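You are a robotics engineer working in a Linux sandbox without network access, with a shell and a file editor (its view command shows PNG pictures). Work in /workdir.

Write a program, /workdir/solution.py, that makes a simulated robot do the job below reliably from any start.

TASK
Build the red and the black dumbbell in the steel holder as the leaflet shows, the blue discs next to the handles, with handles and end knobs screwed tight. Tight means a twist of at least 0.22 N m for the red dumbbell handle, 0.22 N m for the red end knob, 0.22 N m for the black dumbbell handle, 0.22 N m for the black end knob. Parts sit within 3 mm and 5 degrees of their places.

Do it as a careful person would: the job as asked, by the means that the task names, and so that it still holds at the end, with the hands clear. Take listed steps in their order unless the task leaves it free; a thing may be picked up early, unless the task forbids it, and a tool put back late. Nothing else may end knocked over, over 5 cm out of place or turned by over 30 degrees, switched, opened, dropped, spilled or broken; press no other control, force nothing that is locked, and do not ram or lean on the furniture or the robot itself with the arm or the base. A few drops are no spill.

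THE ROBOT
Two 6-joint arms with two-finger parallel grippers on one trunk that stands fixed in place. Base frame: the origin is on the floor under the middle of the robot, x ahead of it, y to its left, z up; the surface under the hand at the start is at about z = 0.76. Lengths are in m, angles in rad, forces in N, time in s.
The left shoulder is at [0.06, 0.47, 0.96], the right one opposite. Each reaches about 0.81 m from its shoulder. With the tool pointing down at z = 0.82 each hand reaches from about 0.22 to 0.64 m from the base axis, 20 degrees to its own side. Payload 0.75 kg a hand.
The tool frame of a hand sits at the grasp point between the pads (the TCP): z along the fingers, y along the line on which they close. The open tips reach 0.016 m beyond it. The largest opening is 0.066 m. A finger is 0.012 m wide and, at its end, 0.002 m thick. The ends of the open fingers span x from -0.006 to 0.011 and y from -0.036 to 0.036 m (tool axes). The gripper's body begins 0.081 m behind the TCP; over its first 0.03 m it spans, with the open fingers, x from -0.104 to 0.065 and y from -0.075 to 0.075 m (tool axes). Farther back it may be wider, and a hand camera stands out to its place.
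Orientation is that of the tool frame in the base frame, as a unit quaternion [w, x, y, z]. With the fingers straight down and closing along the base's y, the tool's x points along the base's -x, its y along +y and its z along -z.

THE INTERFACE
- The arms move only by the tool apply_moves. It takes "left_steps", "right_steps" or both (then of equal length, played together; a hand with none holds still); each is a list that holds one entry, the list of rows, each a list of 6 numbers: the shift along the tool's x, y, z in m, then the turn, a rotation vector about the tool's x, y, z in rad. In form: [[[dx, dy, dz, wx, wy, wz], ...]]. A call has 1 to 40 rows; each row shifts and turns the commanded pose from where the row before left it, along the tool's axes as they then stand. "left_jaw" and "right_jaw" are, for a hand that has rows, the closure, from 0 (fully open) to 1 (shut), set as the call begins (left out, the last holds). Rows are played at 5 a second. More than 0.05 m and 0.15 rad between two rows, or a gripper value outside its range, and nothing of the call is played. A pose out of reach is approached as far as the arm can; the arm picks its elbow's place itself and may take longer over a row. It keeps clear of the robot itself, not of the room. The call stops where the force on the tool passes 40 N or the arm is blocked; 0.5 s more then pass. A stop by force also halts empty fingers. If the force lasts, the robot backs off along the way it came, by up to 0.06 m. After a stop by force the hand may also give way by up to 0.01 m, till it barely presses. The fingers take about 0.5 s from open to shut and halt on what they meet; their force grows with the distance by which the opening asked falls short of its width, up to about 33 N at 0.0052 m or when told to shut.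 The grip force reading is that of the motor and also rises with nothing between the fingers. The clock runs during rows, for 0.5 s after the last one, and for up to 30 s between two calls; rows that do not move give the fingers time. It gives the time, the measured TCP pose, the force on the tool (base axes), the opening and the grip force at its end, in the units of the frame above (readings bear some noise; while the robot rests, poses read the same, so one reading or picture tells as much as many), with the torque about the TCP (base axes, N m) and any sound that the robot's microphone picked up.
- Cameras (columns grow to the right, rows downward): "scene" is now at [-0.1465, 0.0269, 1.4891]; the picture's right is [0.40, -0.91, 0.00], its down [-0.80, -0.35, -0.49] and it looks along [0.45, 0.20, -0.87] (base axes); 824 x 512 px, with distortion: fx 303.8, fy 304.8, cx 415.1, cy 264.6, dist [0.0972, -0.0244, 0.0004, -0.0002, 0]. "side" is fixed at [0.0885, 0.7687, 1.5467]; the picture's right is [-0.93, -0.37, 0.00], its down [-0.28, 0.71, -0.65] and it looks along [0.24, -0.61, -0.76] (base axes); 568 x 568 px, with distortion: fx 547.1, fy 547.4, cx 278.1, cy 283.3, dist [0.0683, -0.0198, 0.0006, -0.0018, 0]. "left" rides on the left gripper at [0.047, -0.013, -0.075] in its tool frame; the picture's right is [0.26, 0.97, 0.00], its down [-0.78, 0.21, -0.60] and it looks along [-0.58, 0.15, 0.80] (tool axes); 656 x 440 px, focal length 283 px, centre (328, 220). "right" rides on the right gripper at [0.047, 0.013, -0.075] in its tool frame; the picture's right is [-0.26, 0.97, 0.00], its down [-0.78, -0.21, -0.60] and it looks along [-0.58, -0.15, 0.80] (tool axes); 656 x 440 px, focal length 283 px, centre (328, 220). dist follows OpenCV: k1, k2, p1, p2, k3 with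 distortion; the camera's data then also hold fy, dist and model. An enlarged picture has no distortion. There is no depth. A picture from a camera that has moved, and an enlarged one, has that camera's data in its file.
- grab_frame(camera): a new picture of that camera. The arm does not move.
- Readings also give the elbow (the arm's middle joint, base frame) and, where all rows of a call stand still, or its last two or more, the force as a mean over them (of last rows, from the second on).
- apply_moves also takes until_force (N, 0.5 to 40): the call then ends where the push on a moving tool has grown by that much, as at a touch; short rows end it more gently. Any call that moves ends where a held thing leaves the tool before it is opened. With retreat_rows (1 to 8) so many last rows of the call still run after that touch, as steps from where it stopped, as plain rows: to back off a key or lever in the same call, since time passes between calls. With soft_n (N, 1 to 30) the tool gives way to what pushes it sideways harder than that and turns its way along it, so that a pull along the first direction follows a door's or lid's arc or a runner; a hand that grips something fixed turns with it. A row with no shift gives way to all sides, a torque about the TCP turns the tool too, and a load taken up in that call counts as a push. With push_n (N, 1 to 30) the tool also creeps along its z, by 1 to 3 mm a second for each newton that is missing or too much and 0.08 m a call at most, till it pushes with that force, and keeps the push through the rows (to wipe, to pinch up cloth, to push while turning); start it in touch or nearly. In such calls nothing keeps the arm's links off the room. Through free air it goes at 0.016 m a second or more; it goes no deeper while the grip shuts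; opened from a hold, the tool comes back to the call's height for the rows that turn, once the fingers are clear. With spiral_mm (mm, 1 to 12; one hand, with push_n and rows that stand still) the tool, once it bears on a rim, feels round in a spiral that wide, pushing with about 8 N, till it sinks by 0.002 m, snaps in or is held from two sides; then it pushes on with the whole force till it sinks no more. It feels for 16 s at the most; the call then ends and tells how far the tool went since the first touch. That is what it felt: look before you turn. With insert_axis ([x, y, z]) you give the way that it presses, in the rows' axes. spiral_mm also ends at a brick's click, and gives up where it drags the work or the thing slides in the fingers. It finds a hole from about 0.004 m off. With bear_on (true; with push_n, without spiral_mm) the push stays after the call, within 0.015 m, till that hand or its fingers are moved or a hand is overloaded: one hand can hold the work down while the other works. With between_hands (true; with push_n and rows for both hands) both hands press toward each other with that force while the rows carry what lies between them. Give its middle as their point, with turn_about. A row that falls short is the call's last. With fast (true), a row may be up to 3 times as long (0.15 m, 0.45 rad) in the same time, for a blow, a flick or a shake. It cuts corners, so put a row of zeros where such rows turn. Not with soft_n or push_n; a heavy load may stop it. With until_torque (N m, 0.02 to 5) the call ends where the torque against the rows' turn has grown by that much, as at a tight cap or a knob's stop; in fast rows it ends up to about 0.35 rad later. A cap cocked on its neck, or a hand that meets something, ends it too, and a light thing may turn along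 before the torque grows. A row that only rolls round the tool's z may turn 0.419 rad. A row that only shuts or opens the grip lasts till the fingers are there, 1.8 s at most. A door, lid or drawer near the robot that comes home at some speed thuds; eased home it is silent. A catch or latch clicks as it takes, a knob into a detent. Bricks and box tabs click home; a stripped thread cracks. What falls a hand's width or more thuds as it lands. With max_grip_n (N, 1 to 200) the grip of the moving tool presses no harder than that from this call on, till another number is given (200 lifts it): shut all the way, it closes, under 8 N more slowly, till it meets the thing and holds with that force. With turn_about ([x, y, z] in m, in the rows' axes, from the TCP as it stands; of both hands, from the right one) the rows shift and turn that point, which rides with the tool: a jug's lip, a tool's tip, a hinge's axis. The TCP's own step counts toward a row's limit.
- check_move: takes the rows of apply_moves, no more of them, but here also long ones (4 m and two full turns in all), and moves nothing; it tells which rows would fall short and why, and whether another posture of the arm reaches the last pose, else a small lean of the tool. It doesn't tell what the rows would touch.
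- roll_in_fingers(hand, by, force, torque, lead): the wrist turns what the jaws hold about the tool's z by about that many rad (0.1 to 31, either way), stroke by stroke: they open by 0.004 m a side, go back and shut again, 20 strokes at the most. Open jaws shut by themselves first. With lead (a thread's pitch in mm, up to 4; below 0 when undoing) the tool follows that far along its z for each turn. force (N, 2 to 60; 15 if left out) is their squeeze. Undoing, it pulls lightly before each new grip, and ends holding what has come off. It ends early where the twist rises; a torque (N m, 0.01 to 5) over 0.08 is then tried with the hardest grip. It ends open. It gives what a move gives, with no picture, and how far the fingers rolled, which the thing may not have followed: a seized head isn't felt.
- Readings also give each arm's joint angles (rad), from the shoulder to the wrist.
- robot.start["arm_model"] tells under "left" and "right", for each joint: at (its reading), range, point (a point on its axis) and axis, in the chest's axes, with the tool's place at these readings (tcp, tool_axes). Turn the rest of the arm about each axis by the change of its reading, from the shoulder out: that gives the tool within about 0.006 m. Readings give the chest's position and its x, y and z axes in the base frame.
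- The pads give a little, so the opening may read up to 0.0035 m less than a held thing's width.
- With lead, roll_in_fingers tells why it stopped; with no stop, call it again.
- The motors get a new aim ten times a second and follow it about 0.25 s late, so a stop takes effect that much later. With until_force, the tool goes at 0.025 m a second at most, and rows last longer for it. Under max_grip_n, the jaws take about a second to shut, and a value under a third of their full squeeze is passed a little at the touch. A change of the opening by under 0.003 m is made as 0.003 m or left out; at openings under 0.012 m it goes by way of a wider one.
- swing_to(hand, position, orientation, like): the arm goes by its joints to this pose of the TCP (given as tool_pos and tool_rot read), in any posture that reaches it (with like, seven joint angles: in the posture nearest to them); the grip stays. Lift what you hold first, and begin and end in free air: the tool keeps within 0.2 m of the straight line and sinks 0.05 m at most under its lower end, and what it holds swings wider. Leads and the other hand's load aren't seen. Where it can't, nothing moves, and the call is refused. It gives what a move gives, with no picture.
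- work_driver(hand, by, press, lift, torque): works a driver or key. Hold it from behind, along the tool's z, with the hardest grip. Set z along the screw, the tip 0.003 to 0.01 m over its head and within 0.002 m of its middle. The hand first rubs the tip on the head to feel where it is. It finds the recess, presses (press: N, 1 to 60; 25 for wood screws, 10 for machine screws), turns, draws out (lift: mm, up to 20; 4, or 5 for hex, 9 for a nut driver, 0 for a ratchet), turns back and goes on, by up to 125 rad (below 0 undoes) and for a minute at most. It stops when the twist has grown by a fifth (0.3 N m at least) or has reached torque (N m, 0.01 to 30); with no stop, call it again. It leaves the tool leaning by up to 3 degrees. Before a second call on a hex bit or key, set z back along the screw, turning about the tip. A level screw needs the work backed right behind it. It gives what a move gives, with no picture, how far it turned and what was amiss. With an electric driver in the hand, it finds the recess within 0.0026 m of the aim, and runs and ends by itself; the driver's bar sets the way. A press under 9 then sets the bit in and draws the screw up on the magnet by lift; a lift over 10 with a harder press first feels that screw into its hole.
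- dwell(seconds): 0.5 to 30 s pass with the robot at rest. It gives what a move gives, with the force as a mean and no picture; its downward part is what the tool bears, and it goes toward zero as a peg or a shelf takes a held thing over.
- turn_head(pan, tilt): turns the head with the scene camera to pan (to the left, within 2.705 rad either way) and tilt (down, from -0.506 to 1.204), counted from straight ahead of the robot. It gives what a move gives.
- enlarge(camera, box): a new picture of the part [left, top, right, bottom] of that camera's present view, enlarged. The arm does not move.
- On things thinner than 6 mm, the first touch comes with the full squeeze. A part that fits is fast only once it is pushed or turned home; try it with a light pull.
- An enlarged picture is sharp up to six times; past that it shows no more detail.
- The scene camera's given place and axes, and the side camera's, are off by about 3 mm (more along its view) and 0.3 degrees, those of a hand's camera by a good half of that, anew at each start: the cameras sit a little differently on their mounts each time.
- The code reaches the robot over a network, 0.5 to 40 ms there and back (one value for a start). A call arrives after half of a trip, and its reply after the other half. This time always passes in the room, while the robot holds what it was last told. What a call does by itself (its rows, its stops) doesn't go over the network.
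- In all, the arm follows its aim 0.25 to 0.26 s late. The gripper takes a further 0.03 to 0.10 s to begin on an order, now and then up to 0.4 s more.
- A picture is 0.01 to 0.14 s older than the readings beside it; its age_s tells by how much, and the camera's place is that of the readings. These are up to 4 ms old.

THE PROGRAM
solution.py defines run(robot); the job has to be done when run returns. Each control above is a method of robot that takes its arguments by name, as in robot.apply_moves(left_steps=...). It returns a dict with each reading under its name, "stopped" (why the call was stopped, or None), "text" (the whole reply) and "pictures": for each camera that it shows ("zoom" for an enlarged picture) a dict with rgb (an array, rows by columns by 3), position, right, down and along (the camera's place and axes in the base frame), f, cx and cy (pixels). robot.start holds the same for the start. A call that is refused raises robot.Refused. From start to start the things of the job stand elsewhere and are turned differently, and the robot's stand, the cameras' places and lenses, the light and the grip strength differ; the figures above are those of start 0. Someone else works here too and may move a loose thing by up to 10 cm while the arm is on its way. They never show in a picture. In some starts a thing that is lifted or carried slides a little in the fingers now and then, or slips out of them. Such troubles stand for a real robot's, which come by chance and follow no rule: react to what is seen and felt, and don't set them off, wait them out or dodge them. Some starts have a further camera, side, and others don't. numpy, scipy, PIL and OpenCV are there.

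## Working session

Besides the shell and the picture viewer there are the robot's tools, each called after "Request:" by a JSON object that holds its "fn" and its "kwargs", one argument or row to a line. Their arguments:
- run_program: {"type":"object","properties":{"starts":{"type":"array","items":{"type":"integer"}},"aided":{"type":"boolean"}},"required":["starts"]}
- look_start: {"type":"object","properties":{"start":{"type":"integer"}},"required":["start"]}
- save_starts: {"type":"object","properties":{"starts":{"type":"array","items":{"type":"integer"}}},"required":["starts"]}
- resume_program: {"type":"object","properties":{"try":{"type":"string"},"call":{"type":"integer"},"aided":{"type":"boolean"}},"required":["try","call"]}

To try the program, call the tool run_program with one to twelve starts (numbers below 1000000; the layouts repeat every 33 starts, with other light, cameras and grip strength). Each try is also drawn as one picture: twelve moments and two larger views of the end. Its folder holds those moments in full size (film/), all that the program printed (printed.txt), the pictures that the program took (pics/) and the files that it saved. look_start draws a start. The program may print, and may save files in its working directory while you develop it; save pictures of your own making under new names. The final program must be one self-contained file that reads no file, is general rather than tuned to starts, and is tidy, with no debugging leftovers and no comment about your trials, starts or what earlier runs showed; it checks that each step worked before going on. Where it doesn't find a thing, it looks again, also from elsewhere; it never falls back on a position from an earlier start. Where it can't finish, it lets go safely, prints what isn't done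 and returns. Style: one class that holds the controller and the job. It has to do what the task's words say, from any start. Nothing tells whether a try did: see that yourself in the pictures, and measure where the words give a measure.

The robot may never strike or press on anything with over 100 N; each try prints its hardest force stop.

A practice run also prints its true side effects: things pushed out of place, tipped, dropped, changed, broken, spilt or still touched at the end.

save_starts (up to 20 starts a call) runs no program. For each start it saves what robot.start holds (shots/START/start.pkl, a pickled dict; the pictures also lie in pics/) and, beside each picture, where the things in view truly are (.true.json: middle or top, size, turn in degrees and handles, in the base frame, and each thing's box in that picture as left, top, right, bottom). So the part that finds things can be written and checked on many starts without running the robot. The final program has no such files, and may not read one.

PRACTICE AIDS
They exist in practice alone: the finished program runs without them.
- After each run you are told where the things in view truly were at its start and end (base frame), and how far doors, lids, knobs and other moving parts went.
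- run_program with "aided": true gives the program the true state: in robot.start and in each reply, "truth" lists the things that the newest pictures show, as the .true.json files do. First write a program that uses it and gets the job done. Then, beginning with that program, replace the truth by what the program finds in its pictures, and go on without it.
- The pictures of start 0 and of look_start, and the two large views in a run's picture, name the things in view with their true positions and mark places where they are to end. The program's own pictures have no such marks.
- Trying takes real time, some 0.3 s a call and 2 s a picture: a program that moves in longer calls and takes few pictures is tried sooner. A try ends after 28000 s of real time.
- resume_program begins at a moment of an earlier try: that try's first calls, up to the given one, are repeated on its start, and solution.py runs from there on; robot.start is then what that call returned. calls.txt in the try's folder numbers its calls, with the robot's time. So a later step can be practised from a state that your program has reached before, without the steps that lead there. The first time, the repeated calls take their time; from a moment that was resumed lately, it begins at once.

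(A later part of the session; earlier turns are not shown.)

```bash
cd /workdir; sed -n 500,980p dev/main.py
```

```text
            view.mount = np.c_[frame.T @ view.axes, frame.T @ (view.pos - pos)]
            arm.mounts.append(view.mount)
            if around is None:
                arm.camera = Record(mount=view.mount, f=view.f, centre=view.centre, size=view.clear.shape)
            self.hide_fingers(self.on_tool(arm, view), view.gap)
            view = self.in_room(arm, view)
        return view

    def new_view(self, picture):
        rgb = picture['rgb']
        smooth = cv2.GaussianBlur(rgb, (0, 0), 0.7)
        hue, saturation, value = cv2.cvtColor(smooth, cv2.COLOR_RGB2HSV).astype(int).transpose(2, 0, 1)
        light = np.percentile(value, 80)
        wood = (hue > 11) & (hue < 27) & (saturation > 45) & (saturation < 125) & (value > 0.5 * light)
        warmth = (smooth[..., 0] - smooth[..., 2].astype(float)) / (smooth.sum(2) + 1)
        wood_warmth, wood_saturation = (np.median(warmth[wood]), np.median(saturation[wood])) if wood.mean() > 0.05 else (0.12, 85)
        masks = dict(yellow=(hue > 17) & (hue < 36) & (saturation > wood_saturation + 55) & (value > 55),
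                     green=(hue > 48) & (hue < 85) & (saturation > 85) & (value > 30),
                     blue=(hue > 100) & (hue < 122) & (saturation > 105) & (value > 45),
                     red=((hue < 7) | (hue > 168)) & (saturation > 105) & (value > 35),
                     black=np.clip(np.log(0.75 * light / (value + 1)), 0, 1.2) * (saturation < 90),
                     steel=(warmth < wood_warmth - 0.06) & (saturation < 90))
        return Record(image=rgb.astype(np.float32), masks={k: m.astype(np.float32) for k, m in dict(masks, wood=wood).items()},
                      clear=np.ones(rgb.shape[:2], np.float32), f=picture['f'], pos=np.array(picture['position']),
                      centre=np.array([picture['cx'], picture['cy']]) - 0.5,
                      axes=orthonormal(np.stack([picture['right'], picture['down'], picture['along']], 1)))

    def on_tool(self, arm, view, fit=None, mount=None):
        """A hand camera's view in the tool's frame."""
        fit, mount = arm.fit if fit is None else fit, np.mean(arm.mounts, 0) if mount is None else mount
        return Record(**{**vars(view), 'pos': mount[:, 3] + fit[12:15], 'axes': rot(fit[15:18]) @ mount[:, :3]})

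    def in_room(self, arm, view, fit=None):
        """A hand camera's view in the base frame."""
        view, (pos, frame) = self.on_tool(arm, view, fit, view.mount), self.pose(arm, view.q, fit)
        view.pos, view.axes = pos + frame @ view.pos, frame @ view.axes
        return view

    def close_up(self, arm, point, size):
        """An enlarged picture by the hand's camera, `size` metres wide, round a point."""
        camera = self.in_room(arm, Record(**vars(arm.camera), q=self.joints(arm)))
        width = camera.f * size / max((point - camera.pos) @ camera.axes[:, 2], 0.05)
        return self.look(arm.name, project(camera, point), max(width, 110))

    def hide(self, view, points, layer=None):
        """Blanks the part of a picture that a convex thing covers."""
        cv2.fillConvexPoly(view.clear if layer is None else layer, cv2.convexHull(project(view, points).astype(np.int32)), 0.0)

    def hide_fingers(self, view, gap):
        finger = np.vstack([corners((-0.002, 0, 0.016), (0.008, 0.003, 0.016)), corners((-0.012, 0, -0.04), (0.027, 0.025, -0.04))])
        for side in (-1, 1):
            self.hide(view, (finger + [0, gap / 2, 0]) * [1, side, 1])

    def hide_column(self, view, pos, frame, radius, low, high):
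        self.hide(view, lathe([(radius, low), (radius, high)], 16) @ frame.T + pos)

    def search(self, view, shape, colour, places, frames):
        """Scores a shape that rests at many places: its colour should fill its outline and stop there.

        Gives (score, origin, frame) for the best poses that differ."""
        mask, rows = view.masks[colour], [np.zeros(13)]
        blurred, angles = cv2.blur(mask, (9, 9)), np.arange(16) * np.pi / 8
        for frame in frames:
            points = shape.body[::3 if len(shape.body) > 24 else 1] @ frame.T
            origins = places + resting(shape, frame)
            origins = origins[sample(blurred, project(view, origins + points.mean(0))[None])[0] > 0.25]
            if len(origins) == 0:
                continue
            pixels = project(view, origins[:, None] + points)
            extreme = (pixels @ np.array([np.cos(angles), np.sin(angles)])).argmax(1)
            vertices = np.take_along_axis(pixels, extreme[..., None], 1)
            sides = np.roll(vertices, -1, 1) - vertices
            lengths = norm(sides, axis=2) + 1e-9
            margin = 0.005 * view.f / norm(origins - view.pos, axis=1)[:, None, None]
            outward = sides[..., ::-1] * [1, -1] / lengths[..., None] * margin
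            score = 0
            for share in (1 / 6, 1 / 2, 5 / 6):
                rim = vertices + sides * share
                score = score + (sample(mask, rim - outward * 0.6) + sample(mask, rim - outward * 1.6)
                                 - sample(mask, rim + outward * 0.6) - sample(mask, rim + outward * 1.6)) / 6
            rows.append(np.c_[(score * lengths).sum(1) / lengths.sum(1), origins, np.tile(frame.ravel(), (len(origins), 1))])
        rows, peaks = np.vstack(rows), []
        while rows[:, 0].max() > 0.25 and len(peaks) < 10:
            best = rows[rows[:, 0].argmax()].copy()
            peaks.append((best[0], best[1:4], best[4:].reshape(3, 3)))
            rows[np.hypot(norm(rows[:, 1:4] - best[1:4], axis=1), 0.1 * norm(rows[:, 6::3] - best[6::3], axis=1)) < 0.03, 0] = 0
        return peaks

    def edges(self, view, pixels, normals, reach, colour):
        """Seeks the edge along each normal; with a colour, only where that colour ends."""
        steps = np.arange(-np.ceil(reach) - 3, np.ceil(reach) + 3.1, 0.5)
        lines = pixels[:, None] + normals[:, None] * steps[:, None]
        profile = sample(view.image, lines)
        if colour not in (None, 'black'):
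            profile -= profile.mean(2, keepdims=True)
        strength = norm(profile[:, 7:-5] - profile[:, 5:-7], axis=2)
        valid = strength > 3
        if colour:
            inside = sample(view.masks[colour], lines)
            valid &= inside[:, 1:-11] - inside[:, 11:-1] > (0.3 if colour == 'black' else 0.5)
        best, row = np.clip((strength * valid).argmax(1), 1, strength.shape[1] - 2), np.arange(len(pixels))
        before, peak, after = strength[row, best - 1], strength[row, best], strength[row, best + 1]
        offset = steps[6:-6][best] + np.clip((before - after) / (before - 2 * peak + after - 1e-6) / 4, -0.5, 0.5)
        visible = (sample(view.clear, lines) > 0.5).all(1)
        return pixels + normals * offset[:, None], valid[row, best] & visible, visible

    def contour(self, view, shape, points, pos, frame, count):
        """Evenly spread points on a ring or on a body's outline, with their outward normals in the picture.

        Those that the shape itself hides are left out."""
        pixels = project(view, points @ frame.T + pos)
        is_ring = np.ptp(points[:, 2]) == 0
        first = np.arange(len(points)) if is_ring else cv2.convexHull(pixels.astype(np.float32), returnPoints=False)[:, 0]
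        second = np.roll(first, -1)
        sides = pixels[second] - pixels[first]
        lengths = norm(sides, axis=1) + 1e-9
        normals = sides[:, ::-1] * [1, -1] / lengths[:, None]
        normals *= np.sign(((pixels[first] - pixels.mean(0)) * normals).sum(1))[:, None]
        ends = np.cumsum(lengths)
        marks = (np.arange(count) + 0.5) / count * ends[-1]
        side = np.searchsorted(ends, marks)
        share = ((ends[side] - marks) / lengths[side])[:, None]
        points, normals = points[first[side]] * share + points[second[side]] * (1 - share), normals[side]
        if not shape.solid:
            return points, normals
        sight = (view.pos - pos) @ frame - points
        rays = points[:, None] + sight[:, None] / norm(sight, axis=1)[:, None, None] * np.linspace(0.03, 0.44, 60)[:, None] ** 2
        radii, heights = np.transpose(shape.solid)
        seen = (norm(rays[..., :2], axis=2) > np.interp(rays[..., 2], heights, radii, 0, 0) - 0.0003).all(1)
        return points[seen], normals[seen]

    def curves(self, shape, colour, fine):
        """The edges of a shape to look for: points, how many samples, and the colour inside.

        Without a colour every edge counts; with one, the rings join in once the fit is fine."""
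        further = shape.rings + shape.details if colour is None else shape.rings if fine else []
        return [(shape.body, 96, colour)] * (shape.body is not None) + [(points, 72 if np.ptp(points[:, 2]) else 36, None) for points in further]

    def track(self, view, shape, colour, pos, frame, spread, reach, pivot=0.0):
        """Fits a shape to the edges within `reach` of it. `spread` tells how far it may shift, and turn
        about the point on its axis at the height `pivot`.

        The support of the result is the share of its visible edges that are found in the picture."""
        pivot, change = UP * pivot, np.zeros(6)
        scale = view.f / max(((pos + frame @ pivot) - view.pos) @ view.axes[:, 2], 0.03)

        def moved(change):
            turned = rot(change[3:] * spread[3:]) @ frame
            return pos + frame @ pivot + change[:3] * spread[:3] - turned @ pivot, turned

        def misses(change):
            place, turned = moved(change)
            return ((project(view, points @ turned.T + place) - pixels) * normals).sum(1)

        for distance in (reach, reach * 0.6, reach * 0.3, 0.001, 0.0005) if colour else (reach, reach * 0.6):
            (place, turned), matches, in_sight = moved(change), [(np.zeros((0, 3)), np.zeros((0, 2)), np.zeros((0, 2)))], 0
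            for curve, count, inside in self.curves(shape, colour, distance <= 0.001):
                points, normals = self.contour(view, shape, curve, place, turned, count)
                if len(points) == 0:
                    continue
                pixels, good, visible = self.edges(view, project(view, points @ turned.T + place), normals,
                                                   max(distance * scale, 1.5), inside)
                matches.append((points[good], pixels[good], normals[good]))
                in_sight += visible.sum()
            points, pixels, normals = (np.vstack(column) for column in zip(*matches))
            if len(points) < 16:
                return Record(pos=pos, frame=frame, support=0.0)
            softness = max(0.6, distance * scale / 6)
            change = least_squares(lambda c: np.r_[np.arcsinh(misses(c) / softness), c], change, loss='soft_l1', max_nfev=15).x
        close = abs(misses(change)) < max(1.0, (0.0003 if colour else 0.00015) * scale)
        place, turned = moved(change)
        return Record(pos=place, frame=turned, support=close.sum() / max(in_sight, 40),
                      points=points[close], pixels=pixels[close], normals=normals[close])

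    def sweep(self, view, shape, pos, frame, shifts, turns, blur, spread, pivot=0.0):
        """Tries all these shifts and turns of a shape against the edges of a close-up, and refines the best.

        The score of the result tells how well the picture's edges run along the shape's, from 0 to 1;
        its evidence grows with every edge that is there and falls with every one that is not."""
        sigma = max(blur * view.f / ((pos - view.pos) @ view.axes[:, 2]), 0.8)
        smooth = cv2.GaussianBlur(view.image, (0, 0), sigma)
        right, down = (cv2.Sobel(smooth, cv2.CV_32F, *order) * sigma / 8 for order in ((1, 0), (0, 1)))
        weight = view.clear / ((right ** 2 + down ** 2).sum(2) + 3)
        grain = np.dstack([(right ** 2 - down ** 2).sum(2) * weight, 2 * (right * down).sum(2) * weight, view.clear])

        def tally(pos, frame, shifts):
            found = [self.contour(view, shape, curve, pos, frame, count) for curve, count, _ in self.curves(shape, None, True)]
            points, (x, y) = np.vstack([points for points, _ in found]), np.vstack([normals for _, normals in found]).T
            values = sample(grain, project(view, points @ frame.T + pos + shifts[:, None]))
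            return values[..., 0] @ (x * x - y * y) + values[..., 1] @ (2 * x * y), np.maximum(values[..., 2].sum(1), 0.4 * len(x))

        best = (-np.inf, pos, frame)
        for turn in turns:
            turned = rot(turn) @ frame
            place = pos + (frame - turned)[:, 2] * pivot
            found, sought = tally(place, turned, shifts)
            merit = found - 0.2 * sought
            best = max(best, (merit.max(), place + shifts[merit.argmax()], turned), key=lambda tried: tried[0])
        fit = self.track(view, shape, None, best[1], best[2], spread, 2 * blur, pivot)
        found, sought = np.ravel(tally(fit.pos, fit.frame, np.zeros((1, 3))))
        fit.score, fit.evidence = found / sought, found - 0.4 * sought
        return fit

    # ---------------------------------------------------------------- survey and calibration

    def overview(self, attempt=0):
        """The head camera's picture of the work, with both arms out of the way."""
        for arm in self.arms.values():
            self.park(arm)
        middle = np.array([0.42, self.holder.pos[1] if self.holder else 0.04, TABLE])
        self.reply = self.robot.turn_head(pan=0.8 * middle[1] + 0.15 * np.sin(2 * attempt), tilt=0.9)
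        view = self.new_view(self.robot.grab_frame(camera='scene')['pictures']['scene'])
        return self.look('scene', project(view, middle), view.f * (1.4 + 0.15 * attempt))

    def table_grid(self, z, step, depth=0.2):
        return [0.425, 0.05, z] + lattice((depth, step), (0.65, step), (0, 1))

    def spot_holder(self, view):
        """Once the holder is known, it is sought only near its place. What is built on it hides some of its edges."""
        places, guesses, fits = self.table_grid(TABLE, 0.007), [], []
        if self.holder:
            places, guesses = places[norm(places - self.holder.pos, axis=1) < 0.14], [(1, self.holder.pos, self.holder.frame)]
        guesses += self.search(view, HOLDER, 'steel', places, [rot(UP * yaw) for yaw in np.radians(np.arange(0, 180, 7.5))])
        for _, place, frame in guesses:
            if self.holder and frame[:, 0] @ self.holder.frame[:, 0] < 0:
                frame = frame @ rot(UP * np.pi)
            seen = Record(**{**vars(view), 'clear': view.clear.copy()})
            for part in (part for part in self.parts if part.mounted):
                self.hide(seen, place + (part.pos + part.shape.hull - self.holder.pos) @ self.holder.frame @ frame.T)
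            fits.append(self.track(seen, HOLDER, 'steel', place, frame, np.array([0.01, 0.01, 0, 0, 0, 0.1]), 0.008))
        return max((fit for fit in fits if fit.support > 0.55), key=lambda fit: fit.support, default=None)

    def spot_bare_table(self, view):
        """Places on the table with nothing but wood around them."""
< truncated lines 235-244 >
... spin), spread, 0.005, shape.shoulder / 2)
                    for spin in ((0, np.pi / 6) if kind in ('end', 'knob') else (0,))
                    for shift in ((-0.007, 0, 0.007, 0.014) if kind == 'handle' else (0,))]
            fit = max(fits, key=lambda fit: fit.support)
            fit.score = (score + 3 * fit.support) / 4
            if fit.score > 0.5:
                found.append(fit)
        return sorted(found, key=lambda fit: -fit.score)

    def rod_contrast(self, view, pos):
        """How much stands out over a hexagon: an end has a rod there, a knob has nothing."""
        across = np.cross(UP, pos - view.pos)
        points = pos + UP * np.linspace(0.03, 0.085, 20)[:, None, None] + np.linspace(-0.008, 0.008, 13)[:, None] * across / norm(across)
        return abs(np.diff(sample(view.image, project(view, points)), axis=1)).mean()

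    def identify(self, view):
        """Names the eighteen parts in an overview; gives nothing unless all are seen."""
        parts, middles, grid = [], {}, self.table_grid(TRAY, 0.0041)

        def add(kind, colour, owner, fit):
            name = f'{kind} disc of the {owner} dumbbell' if kind in DISCS else f'{colour} {kind}'
            parts.append(Record(name=name, kind=kind, shape=KINDS[kind], colour=colour, owner=owner, pos=fit.pos,
                                frame=fit.frame, slot=fit.pos, lost=False, mounted=False))

        discs = {colour: self.spot(view, colour, colour, grid)[:4] for colour in DISCS}
        if any(len(fits) < 4 for fits in discs.values()):
            return []
        for colour in self.towers:
            handles, hexagons = ([fit for fit in self.spot(view, kind, colour, grid)
                                  if min(norm(fit.pos - disc.pos) for fits in discs.values() for disc in fits) < 0.2]
                                 for kind in ('handle', 'knob'))
            if len(handles) < 1 or len(hexagons) < 2:
                return []
            knob, end = sorted(hexagons[:2], key=lambda fit: self.rod_contrast(view, fit.pos))
            for kind, fit in (('end', end), ('handle', handles[0]), ('knob', knob)):
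                add(kind, colour, colour, fit)
            middles[colour] = (end.pos + handles[0].pos + knob.pos) / 3
        for colour, fits in discs.items():
            fits.sort(key=lambda fit: fit.pos @ (middles['black'] - middles['red']))
            for owner, fit in zip(('red', 'red', 'black', 'black'), fits):
                add(colour, colour, owner, fit)
        return parts

    def survey(self):
        for attempt in range(4):
            view = self.overview(attempt)
            self.holder = self.spot_holder(view)
            self.parts = self.identify(view) if self.holder else []
            if self.parts:
                self.bare_table = self.spot_bare_table(view)
                return
        raise RuntimeError('the holder and the eighteen parts were not all found')

    def review(self):
        """Looks the table over again. It follows the holder, and notes which loose parts have left their places."""
        for attempt in range(3):
            view = self.overview(attempt)
            self.bare_table, found = self.spot_bare_table(view), self.spot_holder(view)
            if found:
                break
        if found and norm(found.pos - self.holder.pos) > 0.008:
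            turn = found.frame @ self.holder.frame.T
            for part in (part for part in self.parts if part.mounted):
                part.pos, part.frame = found.pos + turn @ (part.pos - self.holder.pos), turn @ part.frame
            self.holder = found
        for part in self.resting_parts():
            places = part.pos + lattice((0.008, 0.004), (0.008, 0.004), (0, 1))
            part.lost = not any(norm(fit.pos - part.pos) < 0.012 for fit in self.spot(view, part.kind, part.colour, places))

    def resting_parts(self):
        """The loose parts that stand in known places with nothing on top of them."""
        held = [arm.held.part for arm in self.arms.values() if arm.held]
        loose = [part for part in self.parts if not (part.mounted or part.lost or any(part is other for other in held))]
        return [part for part in loose if tilt_of(part.frame) < 0.1
                and not any(norm(other.pos - part.pos - UP * part.shape.height) < 0.01 for other in loose)]

    def sight_discs(self, arm, view, discs):
        """Finds the discs in a hand camera's picture, which may point some degrees off."""
        view, blobs = self.in_room(arm, view), []
        for colour in DISCS:
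            _, _, stats, centres = cv2.connectedComponentsWithStats(view.masks[colour].astype(np.uint8))
            blobs += [(colour, centre) for stat, centre in zip(stats[1:], centres[1:]) if 200 < stat[4] < 9000]
        discs = [disc for disc in discs if (disc.pos - view.pos) @ view.axes[:, 2] > 0.08]
        pairs = [(disc, centre, centre - project(view, disc.pos + UP * disc.shape.height / 2))
                 for disc in discs for colour, centre in blobs if colour == disc.colour]
        pairs = [pair for pair in pairs if norm(pair[2]) < 65]
        groups = [[other for other in pairs if norm(other[2] - pair[2]) < 16] for pair in pairs]
        group = max(groups, key=len, default=[])

        def shifted(change):
            return Record(**{**vars(view), 'pos': view.pos + change[:3] * 0.006, 'axes': rot(change[3:] * 0.05) @ view.axes})

        if len(group) >= 3:
            points = np.array([disc.pos + UP * disc.shape.height / 2 for disc, _, _ in group])
            centres = np.array([centre for _, centre, _ in group])
            view = shifted(least_squares(lambda c: np.r_[(project(shifted(c), points) - centres).ravel() / 2, c],
                                         np.zeros(6), loss='soft_l1').x)
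        fits = [(disc, self.track(view, disc.shape, disc.colour, disc.pos, np.eye(3), np.array([0.005, 0.005, 0.004, 0, 0, 0]), 0.007))
                for disc in discs if sample(view.clear, project(view, disc.pos)[None, None]).item() > 0.5]
        return [(disc, fit) for disc, fit in fits if fit.support > 0.7 and len(fit.points) > 50]

    def sight_fingertips(self, arm, view):
        """The inner edges of the fingertips in a picture; they tell where the camera sits on the tool."""
        seen, matches = self.on_tool(arm, view), []
        seen.clear = np.ones_like(seen.clear)
        for side in (-1, 1):
            points = np.array([[x, side * (view.gap / 2 - 0.0002), 0.016] for x in np.linspace(0, 0.006, 5)])
            pixels = project(seen, points)
            along = (pixels[-1] - pixels[0]) / norm(pixels[-1] - pixels[0])
            normals = np.tile(side * along[::-1] * [1, -1], (len(points), 1))
            pixels, good, _ = self.edges(seen, pixels, normals, 12, 'black')
            good &= sample(view.masks['black'], (pixels + normals * np.arange(4, 16)[:, None, None])).max(0) < 0.3
            matches.append((points[good], pixels[good], normals[good]))
        return [np.vstack(column) for column in zip(*matches)]

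    def adjust(self, arm, sightings, discs):
        """Fits the arm's errors to all the edges that its camera has seen; gives the usual miss in pixels.

        The discs' places, and how far each colour's outline seems shrunk, are fitted along with them."""
        index = {id(disc): i for i, disc in enumerate(discs)}

        def misses(x):
            fit, shrinks, shifts = x[:18] * FIT_SPREAD, 0.4 + 0.3 * x[18:21], x[21:].reshape(-1, 2) * 0.002
            rows = []
            for view, seen, (points, pixels, normals) in sightings:
                rows.append(((project(self.on_tool(arm, view, fit), points) - pixels) * normals).sum(1))
                view = self.in_room(arm, view, fit)
                for disc, match in seen:
                    at = match.points[::4] + disc.pos + np.r_[shifts[index[id(disc)]], 0]
                    rows.append(((project(view, at) - match.pixels[::4]) * match.normals[::4]).sum(1)
                                - shrinks[DISCS.index(disc.colour)])
            return np.r_[np.concatenate(rows) / 0.5, x]

        start = np.r_[arm.fit / FIT_SPREAD, np.zeros(3 + 2 * len(discs))]
        result = least_squares(misses, start, loss='soft_l1', max_nfev=25)
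        arm.fit = result.x[:18] * FIT_SPREAD
        return np.median(abs(result.fun)) * 0.5

    def calibrate(self, arm):
        """Looks at the discs from several postures and learns where the tool truly is."""
        discs = [part for part in self.parts if part.kind in DISCS]
        own = np.mean(sorted((disc.pos for disc in discs), key=lambda p: norm(p - arm.shoulder))[:6], axis=0)
        shared = min((disc.pos for disc in discs), key=lambda p: max(norm(p - a.shoulder) for a in self.arms.values()))
        stations = [(own, 0.36, 0, 0), (own, 0.38, 1.7, 0.2), (own, 0.35, -1.9, -0.2), ((own + shared) / 2, 0.38, -1.5, 0),
                    (shared, 0.25, -2.6, 0), (shared, 0.22, -0.9, 0), (shared, 0.33, 0.3, 0.3), ((own + shared) / 2, 0.37, 1.6, 0),
                    (own, 0.35, 2.7, 0), (own - [0.04, 0, 0], 0.22, 2.0, 0)]
        sightings, arm.fit = [], np.zeros(18)
        for place, distance, roll, lean in stations:
            self.station(arm, place, distance, roll, lean)
            view = self.look(arm.name)
            sightings.append((view, self.sight_discs(arm, view, discs), self.sight_fingertips(arm, view)))
            if len(sightings) in (1, 3):
                self.adjust(arm, sightings, discs)
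        self.adjust(arm, sightings, discs)
        sightings = [(view, self.sight_discs(arm, view, discs), tips) for view, _, tips in sightings]
        if self.adjust(arm, sightings, discs) > 0.5 or sum(len(seen) > 0 for _, seen, _ in sightings) < 5:
            raise RuntimeError(f'the {arm.name} arm could not be calibrated')

    # ---------------------------------------------------------------- planning

    def socket(self, tower):
        """The middle of the floor of a dumbbell's socket."""
        return np.r_[(self.holder.pos + self.holder.frame[:, 0] * tower.side * SOCKET_OFFSET)[:2], SOCKET_FLOOR]

    def seat(self, tower):
        """Where a dumbbell's next part comes to lie, and how far its rod stands out over that."""
        seat, rise = self.socket(tower), SOCKET_RIM - SOCKET_FLOOR
        for part in tower.parts:
            seat, rise = np.r_[part.pos[:2], seat[2] + part.shape.shoulder], max(rise, part.shape.height) - part.shape.shoulder
        return seat, rise

    def nearest_arm(self, place):
        return min(self.arms.values(), key=lambda arm: norm(place - arm.shoulder))

    def grip_yaws(self, part):
        """The tool's yaws at which the fingers meet a knob's flats."""
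        return heading(part.frame[:, 1]) + HEXAGON if part.kind == 'knob' else None

    def around(self, place):
        """The obstacles but for those in the pile at a place."""
        return self.obstacles([part for part in self.parts if norm((part.pos - place)[:2]) < 0.02])

    def plan(self, arm, part, start, goal, rise):
        """The best way for an arm to pick a part up at one place and to bring it down on another."""
        pinch, ends = UP * part.shape.grip[0], (self.around(start), self.around(goal))
        ways = [(self.posture(arm, start + pinch, 0.03, lean, ends[0], self.grip_yaws(part)),
                 self.posture(arm, goal + pinch, rise + 0.012, lean, ends[1])) for lean in LEANS]
        grip, drop = min(ways, key=lambda way: way[0].cost + way[1].cost)
        grip.cost += drop.cost
        return grip

    def level_places(self, part, pedestals):
        """Where a part can stand: on the bare table, on a tray between two slots, or on top of a resting disc."""
        places = self.bare_table + [(one.slot + two.slot) / 2 for one, two in combinations(self.parts, 2)
                                    if norm(one.slot - two.slot) < 0.1]
        places += [other.pos + UP * other.shape.height for other in self.resting_parts()
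                   if pedestals and other.kind in DISCS and other is not part and other.shape.radius > part.shape.radius - 0.003]
        rows = self.obstacles([part])
        return [place for place in places if (norm(rows[:, :2] - place[:2], axis=1) - rows[:, 3])[rows[:, 2] > place[2] + 0.003].min()
                > part.shape.radius + 0.003]

    def route(self, part, tower):
        """The plan for the first leg of a part's way, and the place of the relay if it takes both arms."""
        seat, rise = self.seat(tower)
        direct = min((self.plan(arm, part, part.pos, seat, rise) for arm in self.arms.values()), key=lambda way: way.cost)
        options = [(direct.cost, direct, None)]
        for place in self.level_places(part, pedestals=True) if direct.cost > 2 else []:
            if all(norm((place - arm.shoulder)[:2]) < 0.62 for arm in self.arms.values()) and norm(place - part.pos) > 0.03:
                builder = self.nearest_arm(seat)
                onward = self.plan(builder, part, place, seat, rise).cost + 1.5
                for feeder in self.arms.values() if onward < direct.cost else []:
                    first = self.plan(feeder, part, part.pos, place, 0.01)
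                    options.append((first.cost + onward, first, place))
        return min(options, key=lambda option: option[0])[1:]

    def choose(self, tower, kind):
        """Of two like discs, the one clear of the handles comes first, and the one that both arms reach last."""
        def rank(part):
            crowded = any(other.kind == 'handle' and 0 < norm(other.pos - part.pos) < 0.1 for other in self.parts)
            return crowded, -max(norm(part.pos - arm.shoulder) for arm in self.arms.values())

        return min((part for part in self.parts if part.kind == kind and part.owner == tower.colour and not part.mounted), key=rank)

    # ---------------------------------------------------------------- finding a part

    def hover(self, arm, part, pinch, frame):
        """Brings the open hand over a part, where the camera sees it between the fingers."""
        point = part.pos + part.frame[:, 2] * pinch
        top = part.pos[2] + part.frame[2, 2] * part.shape.height
        aside = frame[:, 0] * [1, 1, 0] * (0.03 if top > point[2] + 0.03 and part.kind == 'handle' else 0.005)
        self.travel(arm, np.r_[point[:2], max(top + 0.035, point[2] + 0.055)] + aside, frame)

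    def refine(self, view, shape, guess, side, depth, turns):
        """Fits all the edges of a part near a guess: within `side` across the line of sight, `depth` along it, and these turns."""
        sight = guess.pos + guess.frame[:, 2] * shape.shoulder / 2 - view.pos
        shifts = lattice((side, 0.0005), (side, 0.0005), (depth, 0.0015)) @ [[1, 0, 0], [0, 1, 0], sight / sight[2]]
        return self.sweep(view, shape, guess.pos, guess.frame, shifts, turns, 0.0003,
                          np.r_[0.002, 0.002, 0.002, abs(turns).max(0).clip(0, 0.06)], shape.shoulder / 2)
```

```bash
cd /workdir; sed -n 980,1250p dev/main.py
```

```text
                          np.r_[0.002, 0.002, 0.002, abs(turns).max(0).clip(0, 0.06)], shape.shoulder / 2)

    def locate(self, arm, part):
        """Corrects a resting part's place by the hand's camera; tells whether it is there.

        Its colour gives the first guess, and where that fails, the place at which it is expected."""
        shape, fallen, hexagonal = part.shape, tilt_of(part.frame) > 0.1, part.kind in ('end', 'knob')
        view = self.close_up(arm, part.pos + part.frame[:, 2] * shape.shoulder * 0.6, 0.14 + shape.shoulder)
        if part.kind == 'end' and part.mounted:
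            shape, guesses = Record(**{**vars(shape), 'body': None, 'details': shape.details[2:]}), []
        else:
            places = part.pos - resting(shape, part.frame) + lattice((0.024, 0.003), (0.024, 0.003), (0, 1))
            guesses = self.spot(view, part.kind, part.colour, places, [part.frame], FALLEN / 2 if fallen else RAISED)[:1]
        part.lost = True
        for guess in guesses + [part]:
            if part.mounted and part.kind in DISCS:
                self.hide_column(view, guess.pos, guess.frame, 0.008, shape.shoulder, 0.07)
            sway = (0.015, 0.015) if part.kind == 'handle' else (0, 1)
            spin = (np.pi / 6 if guess is part else 0.06, 0.03) if hexagonal else (0, 1)
            turns = lattice(*[(0.03, 0.03)] * 3) if fallen else lattice(sway, sway, spin)
            fit = self.refine(view, shape, guess, 0.004 if guess is part else 0.002, 0.0045 if part.mounted else 0.009, turns)
            coloured = sample(view.masks[part.colour], project(view, part.shape.body * [0.7, 0.7, 1] @ fit.frame.T + fit.pos)[None])
            if fit.score > 0.6 and coloured.mean() > 0.3 if guess is part else fit.score > 0.45:
                part.pos, part.frame, part.lost = fit.pos, fit.frame, False
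                break
        return not part.lost

    def strays(self, view, part, places, frames):
        """What looks like a lost part in a picture, upright or in these attitudes, apart from the parts that are known."""
        for other in self.parts:
            if other.colour == part.colour and not other.lost:
                self.hide(view, (other.shape.body * [1.1, 1.1, 1]) @ other.frame.T + other.pos, view.masks[part.colour])
        view.masks[part.colour] *= view.clear
        return (self.spot(view, part.kind, part.colour, places, spread=RAISED),
                self.spot(view, part.kind, part.colour, places, frames, FALLEN))

    def inspect(self, part, place, roll, lean=0.0):
        """Looks closely at a place for a lost part in any attitude; tells whether it is there."""
        arm, shape, sway = self.nearest_arm(place), part.shape, lattice(*[(0.05, 0.05)] * 3)
        self.use(arm)
        self.station(arm, place, 0.2 + 0.6 * shape.shoulder, roll, lean)
        view = self.close_up(arm, place, 0.2 + shape.shoulder)
        places = np.r_[place[:2], TRAY + 0.008] + lattice((0.044, 0.004), (0.044, 0.004), (0.01, 0.01))
        upright, fallen = self.strays(view, part, places, ATTITUDES)
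        guesses = [(guess, lattice((0, 1), (0, 1), (0.05, 0.05))) for guess in upright[:2]] + [(guess, sway) for guess in fallen[:5]]
        two_ended, fits = shape.height > shape.shoulder, []
        for guess, turns in guesses:
            ways = [guess, flipped(shape, guess)]
            for way in ways if two_ended else [max(ways, key=lambda way: way.frame[2, 2])]:
                fit = self.refine(view, shape, way, 0.001 if turns is sway else 0.003, 0.018, turns)
                if turns is sway and fit.score > 0.4:
                    fit = self.refine(view, shape, fit, 0.001, 0.009, sway / 2)
                fit.evidence *= 1 if turns is sway else 1.1
                if (shape.hull @ fit.frame.T + fit.pos)[:, 2].min() > TABLE - 0.004:
                    fits.append(fit)
        best = max(fits, key=lambda fit: fit.evidence, default=None)
        if not best or best.score < 0.55 or two_ended and any(
                fit.evidence > best.evidence - 6 for fit in fits if fit.frame[:, 2] @ best.frame[:, 2] < 0):
            return False
        if part.kind == 'knob':
            facing, averted = sorted([best, flipped(shape, best)], key=lambda way: norm(way.pos - view.pos))
            hole = self.sweep(view, KNOB_HOLE, facing.pos, facing.frame, lattice(*[(0.001, 0.0005)] * 3), np.zeros((1, 3)), 0.0003, STANDING / 20)
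            best = facing if hole.score > 0.5 else averted
        part.pos, part.frame, part.lost = best.pos, best.frame, False
        return True

    def seek(self, part):
        """Finds a lost part: where it was last, then by the head's camera, then by the hands' from above."""
        last = np.r_[part.pos[:2], TRAY + 0.01]
        if self.inspect(part, last, 0):
            return
        outlooks = [None, last, None, *(self.holder.pos + [x, y, 0] for x in (0.1, -0.08) for y in (0.12, -0.12))]
        for attempt, outlook in enumerate(outlooks):
            if outlook is None:
                view = self.overview(attempt)
            else:
                self.use(self.nearest_arm(outlook))
                self.station(self.nearest_arm(outlook), outlook, 0.4, 0)
                view = self.look(self.nearest_arm(outlook).name)
            seen = []
            for fit in sorted(sum(self.strays(view, part, self.table_grid(TRAY, 0.006, 0.3), ATTITUDES[:15]), []), key=lambda fit: -fit.score):
                place = fit.pos + fit.frame[:, 2] * part.shape.shoulder / 2
                if 0.18 < norm(place - self.nearest_arm(place).shoulder) < 0.75 and all(norm(place - other) > 0.03 for other in seen):
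                    seen.append(place)
            if any(self.inspect(part, place, roll) for place in seen[:3] for roll in (attempt % 3 - 1.0, 2.4)):
                return
        raise RuntimeError(f'the {part.name} is nowhere to be seen')

    # ---------------------------------------------------------------- handling

    def pick(self, way, part, grip, force=200):
        """Grips a part at a height on its axis, and lifts it clear."""
        arm, (pinch, width), frame = way.arm, grip, tool_frame(way.yaw, way.lean)
        if way.room < -0.012:
            raise RuntimeError(f'there is no room to grip the {part.name}')
        self.use(arm)
        for _ in range(3):
            expected = part.pos
            self.hover(arm, part, pinch, frame)
            if not self.locate(arm, part):
                raise RuntimeError(f'the {part.name} is not where it was expected')
            if norm(part.pos - expected) < 0.008:
                break
        tilt = tilt_of(part.frame)
        if np.sin(tilt) > 0.3:
            frame = tool_frame(way.yaw + wrap(heading(part.frame[:, 2]) - way.yaw, np.pi), way.lean)
        elif part.kind == 'knob':
            frame = tool_frame(way.yaw + wrap(self.grip_yaws(part)[0] - way.yaw, np.pi / 3), way.lean)
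        pos = part.pos + part.frame[:, 2] * pinch - frame @ PINCH
        above = pos + UP * max(part.shape.shoulder - pinch + 0.012, 0.008)
        self.glide(arm, np.r_[pos[:2], self.pose(arm)[0][2]], frame)
        self.glide(arm, above + UP * 0.012, frame)
        self.align(arm, above, frame, 0.0008)
        self.sink(arm, pos[2], 0.002, 0.002)
        pos, frame = self.pose(arm)
        self.shut_hand(arm, force)
        if not -0.0045 < self.gap(arm) - width < (0.008 if part.kind == 'knob' and tilt > 0.1 else 0.002):
            self.felt += [[*(pos + frame @ [0, side * 0.035, 0.016]), 0.002] for side in (-1, 1)]
            raise RuntimeError(f'the {arm.name} hand did not get hold of the {part.name}')
        arm.held, self.felt = self.hold_of(arm, part, pinch), []
        self.plumb(arm, pos[2] + 0.035 + pinch * np.sin(tilt))
        self.settle(arm)

    def hold_of(self, arm, part, pinch):
        """How a part sits in the tool's frame, once the fingers have centred and squared it."""
        pos, frame = self.pose(arm)
        point, frame = frame.T @ (part.pos + part.frame[:, 2] * pinch - pos) * [1, 0, 1], frame.T @ part.frame
        axis = np.clip(frame[:, 2], [-1, -0.01, -1], [1, 0.01, 1])
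        frame = rot(turn_between(frame[:, 2], axis / norm(axis))) @ frame
        if part.kind == 'knob' and self.gap(arm) < HEX_FLATS + 0.002:
            frame = frame @ rot(UP * wrap(heading(frame[1]), np.pi / 3))
        return Record(part=part, pinch=pinch, gap=self.gap(arm), pos=point - frame[:, 2] * pinch, frame=frame)

    def check_hold(self, arm, swing=0.0):
        """Measures how the part sits in the fingers. It may have slid, or swung by up to `swing` about them."""
        held, shape = arm.held, arm.held.part.shape
        pos, frame = self.pose(arm)
        middle = held.pos + held.frame[:, 2] * shape.shoulder / 2
        view = self.on_tool(arm, self.close_up(arm, pos + frame @ middle, 0.09 + 0.4 * shape.shoulder + 2 * swing * held.pinch))
        sight = (middle - view.pos) * [1, 0, 1] / (middle - view.pos)[2]
        spin, step = 0.06 if held.part.kind == 'end' else 0, 0.04 if held.pinch < 0.02 else 0.02
        for scope in (1, 3):
            shifts = lattice((0.002 * scope, 0.0005), (0.0005, 0.0005), (0.004 * scope, 0.001)) @ [[1, 0, 0], [0, 1, 0], sight]
            turns = [rotvec(rot([0, angle, 0]) @ rot(held.frame[:, 2] * twist))
                     for angle, twist in lattice((2 * step * scope + swing, step), (spin, 0.03))]
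            fit = self.sweep(view, shape, held.pos, held.frame, shifts, turns, 0.0003,
                             np.array([0.002, 0.0005, 0.002, 0.01, 0.05, spin]), held.pinch)
            if fit.score > 0.55:
                held.pos, held.frame = fit.pos, fit.frame
                return

    def held_lean(self, arm):
        """The tool's lean at which the held part stands upright, or as nearly as the wrist allows."""
        return np.clip(np.arctan2(-arm.held.frame[0, 2], -arm.held.frame[2, 2]), -MOST_LEAN, MOST_LEAN)

    def upright(self, arm, yaw):
        """The tool's axes, near this yaw, at which the held part stands upright."""
        frame = tool_frame(yaw, self.held_lean(arm))
        rest = turn_between(frame @ arm.held.frame[:, 2], UP)
        return rot(rest) @ frame if norm(rest) < 0.15 else frame

    def carrying_posture(self, arm, place, rise, yaws=None):
        return self.posture(arm, place + UP * arm.held.pinch, rise, self.held_lean(arm), self.around(place), yaws)

    def lower(self, arm, foot, frame, depth, slack, tolerance):
        """Brings the held part's origin to a point and sinks it; tells whether it went that deep, but for `slack`."""
        pos = foot - frame @ arm.held.pos
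        self.glide(arm, pos + UP * 0.012, frame, 0.008)
        self.align(arm, pos, frame, tolerance)
        return self.sink(arm, pos[2] - depth, slack)

    def release(self, arm):
        """Lets the support take the held part's weight, opens, and rises clear of it."""
        held, loaded = arm.held, self.sag(arm, arm.anchor)
        self.command(arm, [arm.aim - loaded * share for share in (0.3, 0.6, 0.9, 0.9)])
        (pos, frame), part, arm.held = self.pose(arm), held.part, None
        part.pos, part.frame = pos + frame @ held.pos, rot(turn_between(frame @ held.frame[:, 2], UP)) @ frame @ held.frame
        self.open_hand(arm)
        self.withdraw(arm, part)

    def withdraw(self, arm, part):
        self.plumb(arm, max(part.pos[2] + part.shape.height + 0.035, self.pose(arm)[0][2] + 0.01), 0.006)
        self.settle(arm)

    def set_down(self, arm, place=None, shun=None):
        """Stands the held part on a place, or on the handiest free one, which may have to lie away from a point."""
        part = arm.held.part
        self.check_hold(arm)
        if place is None:
            here = self.pose(arm)[0]
            places = [place for place in self.level_places(part, pedestals=False) if shun is None or norm(place - shun) > 0.17]
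            place = min(sorted(places, key=lambda place: norm(place - here))[:80], default=part.slot,
                        key=lambda place: self.carrying_posture(arm, place, 0.03).cost + 3 * norm(place - here))
        yaw = self.carrying_posture(arm, place, 0.03).yaw
        frame = self.upright(arm, yaw)
        self.travel(arm, place + resting(part.shape, frame @ arm.held.frame) + UP * 0.035 - frame @ arm.held.pos, frame)
        self.check_hold(arm)
        frame = self.upright(arm, yaw)
        self.lower(arm, place + resting(part.shape, frame @ arm.held.frame) + UP * 0.012, frame, 0.013, 0.0025, 0.0015)
        self.release(arm)
        part.pos[2] = place[2]

    def righting_way(self, part, ignore=()):
        """The best way to grip a part that lies or leans, for turning it upright."""
        axis, tilt, obstacles, ways = part.frame[:, 2], tilt_of(part.frame), self.obstacles([part, *ignore]), []
        upside_down = tilt > np.pi - 0.3
        for arm, grip, side, lean in product(self.arms.values(), part.shape.righting_grips, (-1, 1), np.linspace(0, MOST_LEAN, 6)):
            way = self.posture(arm, part.pos + axis * grip[0], 0.035 + grip[0] * np.sin(tilt), side * lean, obstacles,
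                               self.grip_yaws(part) if upside_down else [heading(-side * axis)])
            short = max(min(tilt, np.pi / 2) - lean - MOST_LEAN, 0)
            way.grip, way.cost = grip, way.cost + 0.5 * part.shape.righting_grips.index(grip) + (20 * short if grip[0] < 0.02 else 0)
            ways.append(way)
        return min(ways, key=lambda way: way.cost + 5 * (way.room < 0))

    def make_room(self, part, way):
        """Moves the loose part aside that most hampers a way to grip; tells whether there was one."""
        loose = [other for other in self.resting_parts() if norm(other.pos - part.pos) < 0.15 + part.shape.shoulder]
        room, other = max(((self.righting_way(part, [other]).room, other) for other in loose), key=lambda pair: pair[0], default=(-1, None))
        if room < way.room + 0.004:
            return False
        way = min((self.posture(arm, other.pos + UP * other.shape.grip[0], 0.03, lean, self.around(other.pos), self.grip_yaws(other))
                   for arm, lean in product(self.arms.values(), LEANS)), key=lambda way: way.cost)
        self.pick(way, other, other.shape.grip)
        self.set_down(way.arm, shun=part.pos + part.frame[:, 2] * part.shape.shoulder)
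        return True

    def stand_up(self, part):
        """Picks up a part that lies or leans, turns it upright as far as the wrist goes, and sets it down.

        A long part is held lightly near its top at first, so that it swings down by its own weight.
        Which side of a lying knob has the hole shows only in a look along its axis."""
        if part.kind == 'knob' and abs(part.frame[2, 2]) < 0.5:
            roll, part.lost = wrap(heading(part.frame[:, 2]) - self.bearing(self.nearest_arm(part.pos), part.pos), np.pi), True
            if not any(self.inspect(part, part.pos, roll + offset, 0.4) for offset in (0, 0.4, -0.4)):
                return
        way = self.righting_way(part)
        if way.room < 0.003 and self.make_room(part, way):
            return
        arm, pinch = way.arm, way.grip[0]
        self.pick(way, part, way.grip, 10 if pinch > 0.02 else 200)
        if pinch > 0.02:
            self.shut_hand(arm)
            held = arm.held
            swing = turn_between(held.frame[:, 2], UP @ self.pose(arm)[1]) / 2
            frame = rot(swing) @ held.frame
            held.pos, held.frame = held.pos + (held.frame - frame)[:, 2] * pinch, frame
            self.check_hold(arm, norm(swing))
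        self.set_down(arm)
        part.lost = True

    # ---------------------------------------------------------------- fitting

    def lookout(self, arm, frame, drop, room):
        """The place beside the held part, `drop` under it, round which the camera has `room` in clear view."""
        held, shape = arm.held, arm.held.part.shape
        view = self.on_tool(arm, arm.camera)
        view.clear = np.ones(view.size, np.float32)
        self.hide_fingers(view, self.gap(arm))
        self.hide_column(view, held.pos, held.frame, shape.radius, 0, shape.shoulder)
        view.clear[[0, -1]] = view.clear[:, [0, -1]] = 0
        offsets = lattice((0.09, 0.003), (0.09, 0.003), (0, 1)) - UP * drop
        points = held.pos + offsets @ frame
        free = sample(cv2.distanceTransform(view.clear.astype(np.uint8), cv2.DIST_L2, 5), project(view, points)[None])[0]
        depth = (points - view.pos) @ view.axes[:, 2]
        free *= depth ** 2 / norm(points - view.pos, axis=1) / view.f
        return offsets[(np.minimum(free, room) - 0.1 * norm(offsets, axis=1)).argmax()]

    def find_tip(self, arm, expected):
        """The middle of a rod's top, from a close-up."""
        view = self.close_up(arm, expected, 0.04)
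        fit = self.sweep(view, ROD_TIP, expected, np.eye(3), lattice((0.012, 0.0003), (0.012, 0.0003), (0, 1)), np.zeros((1, 3)),
```

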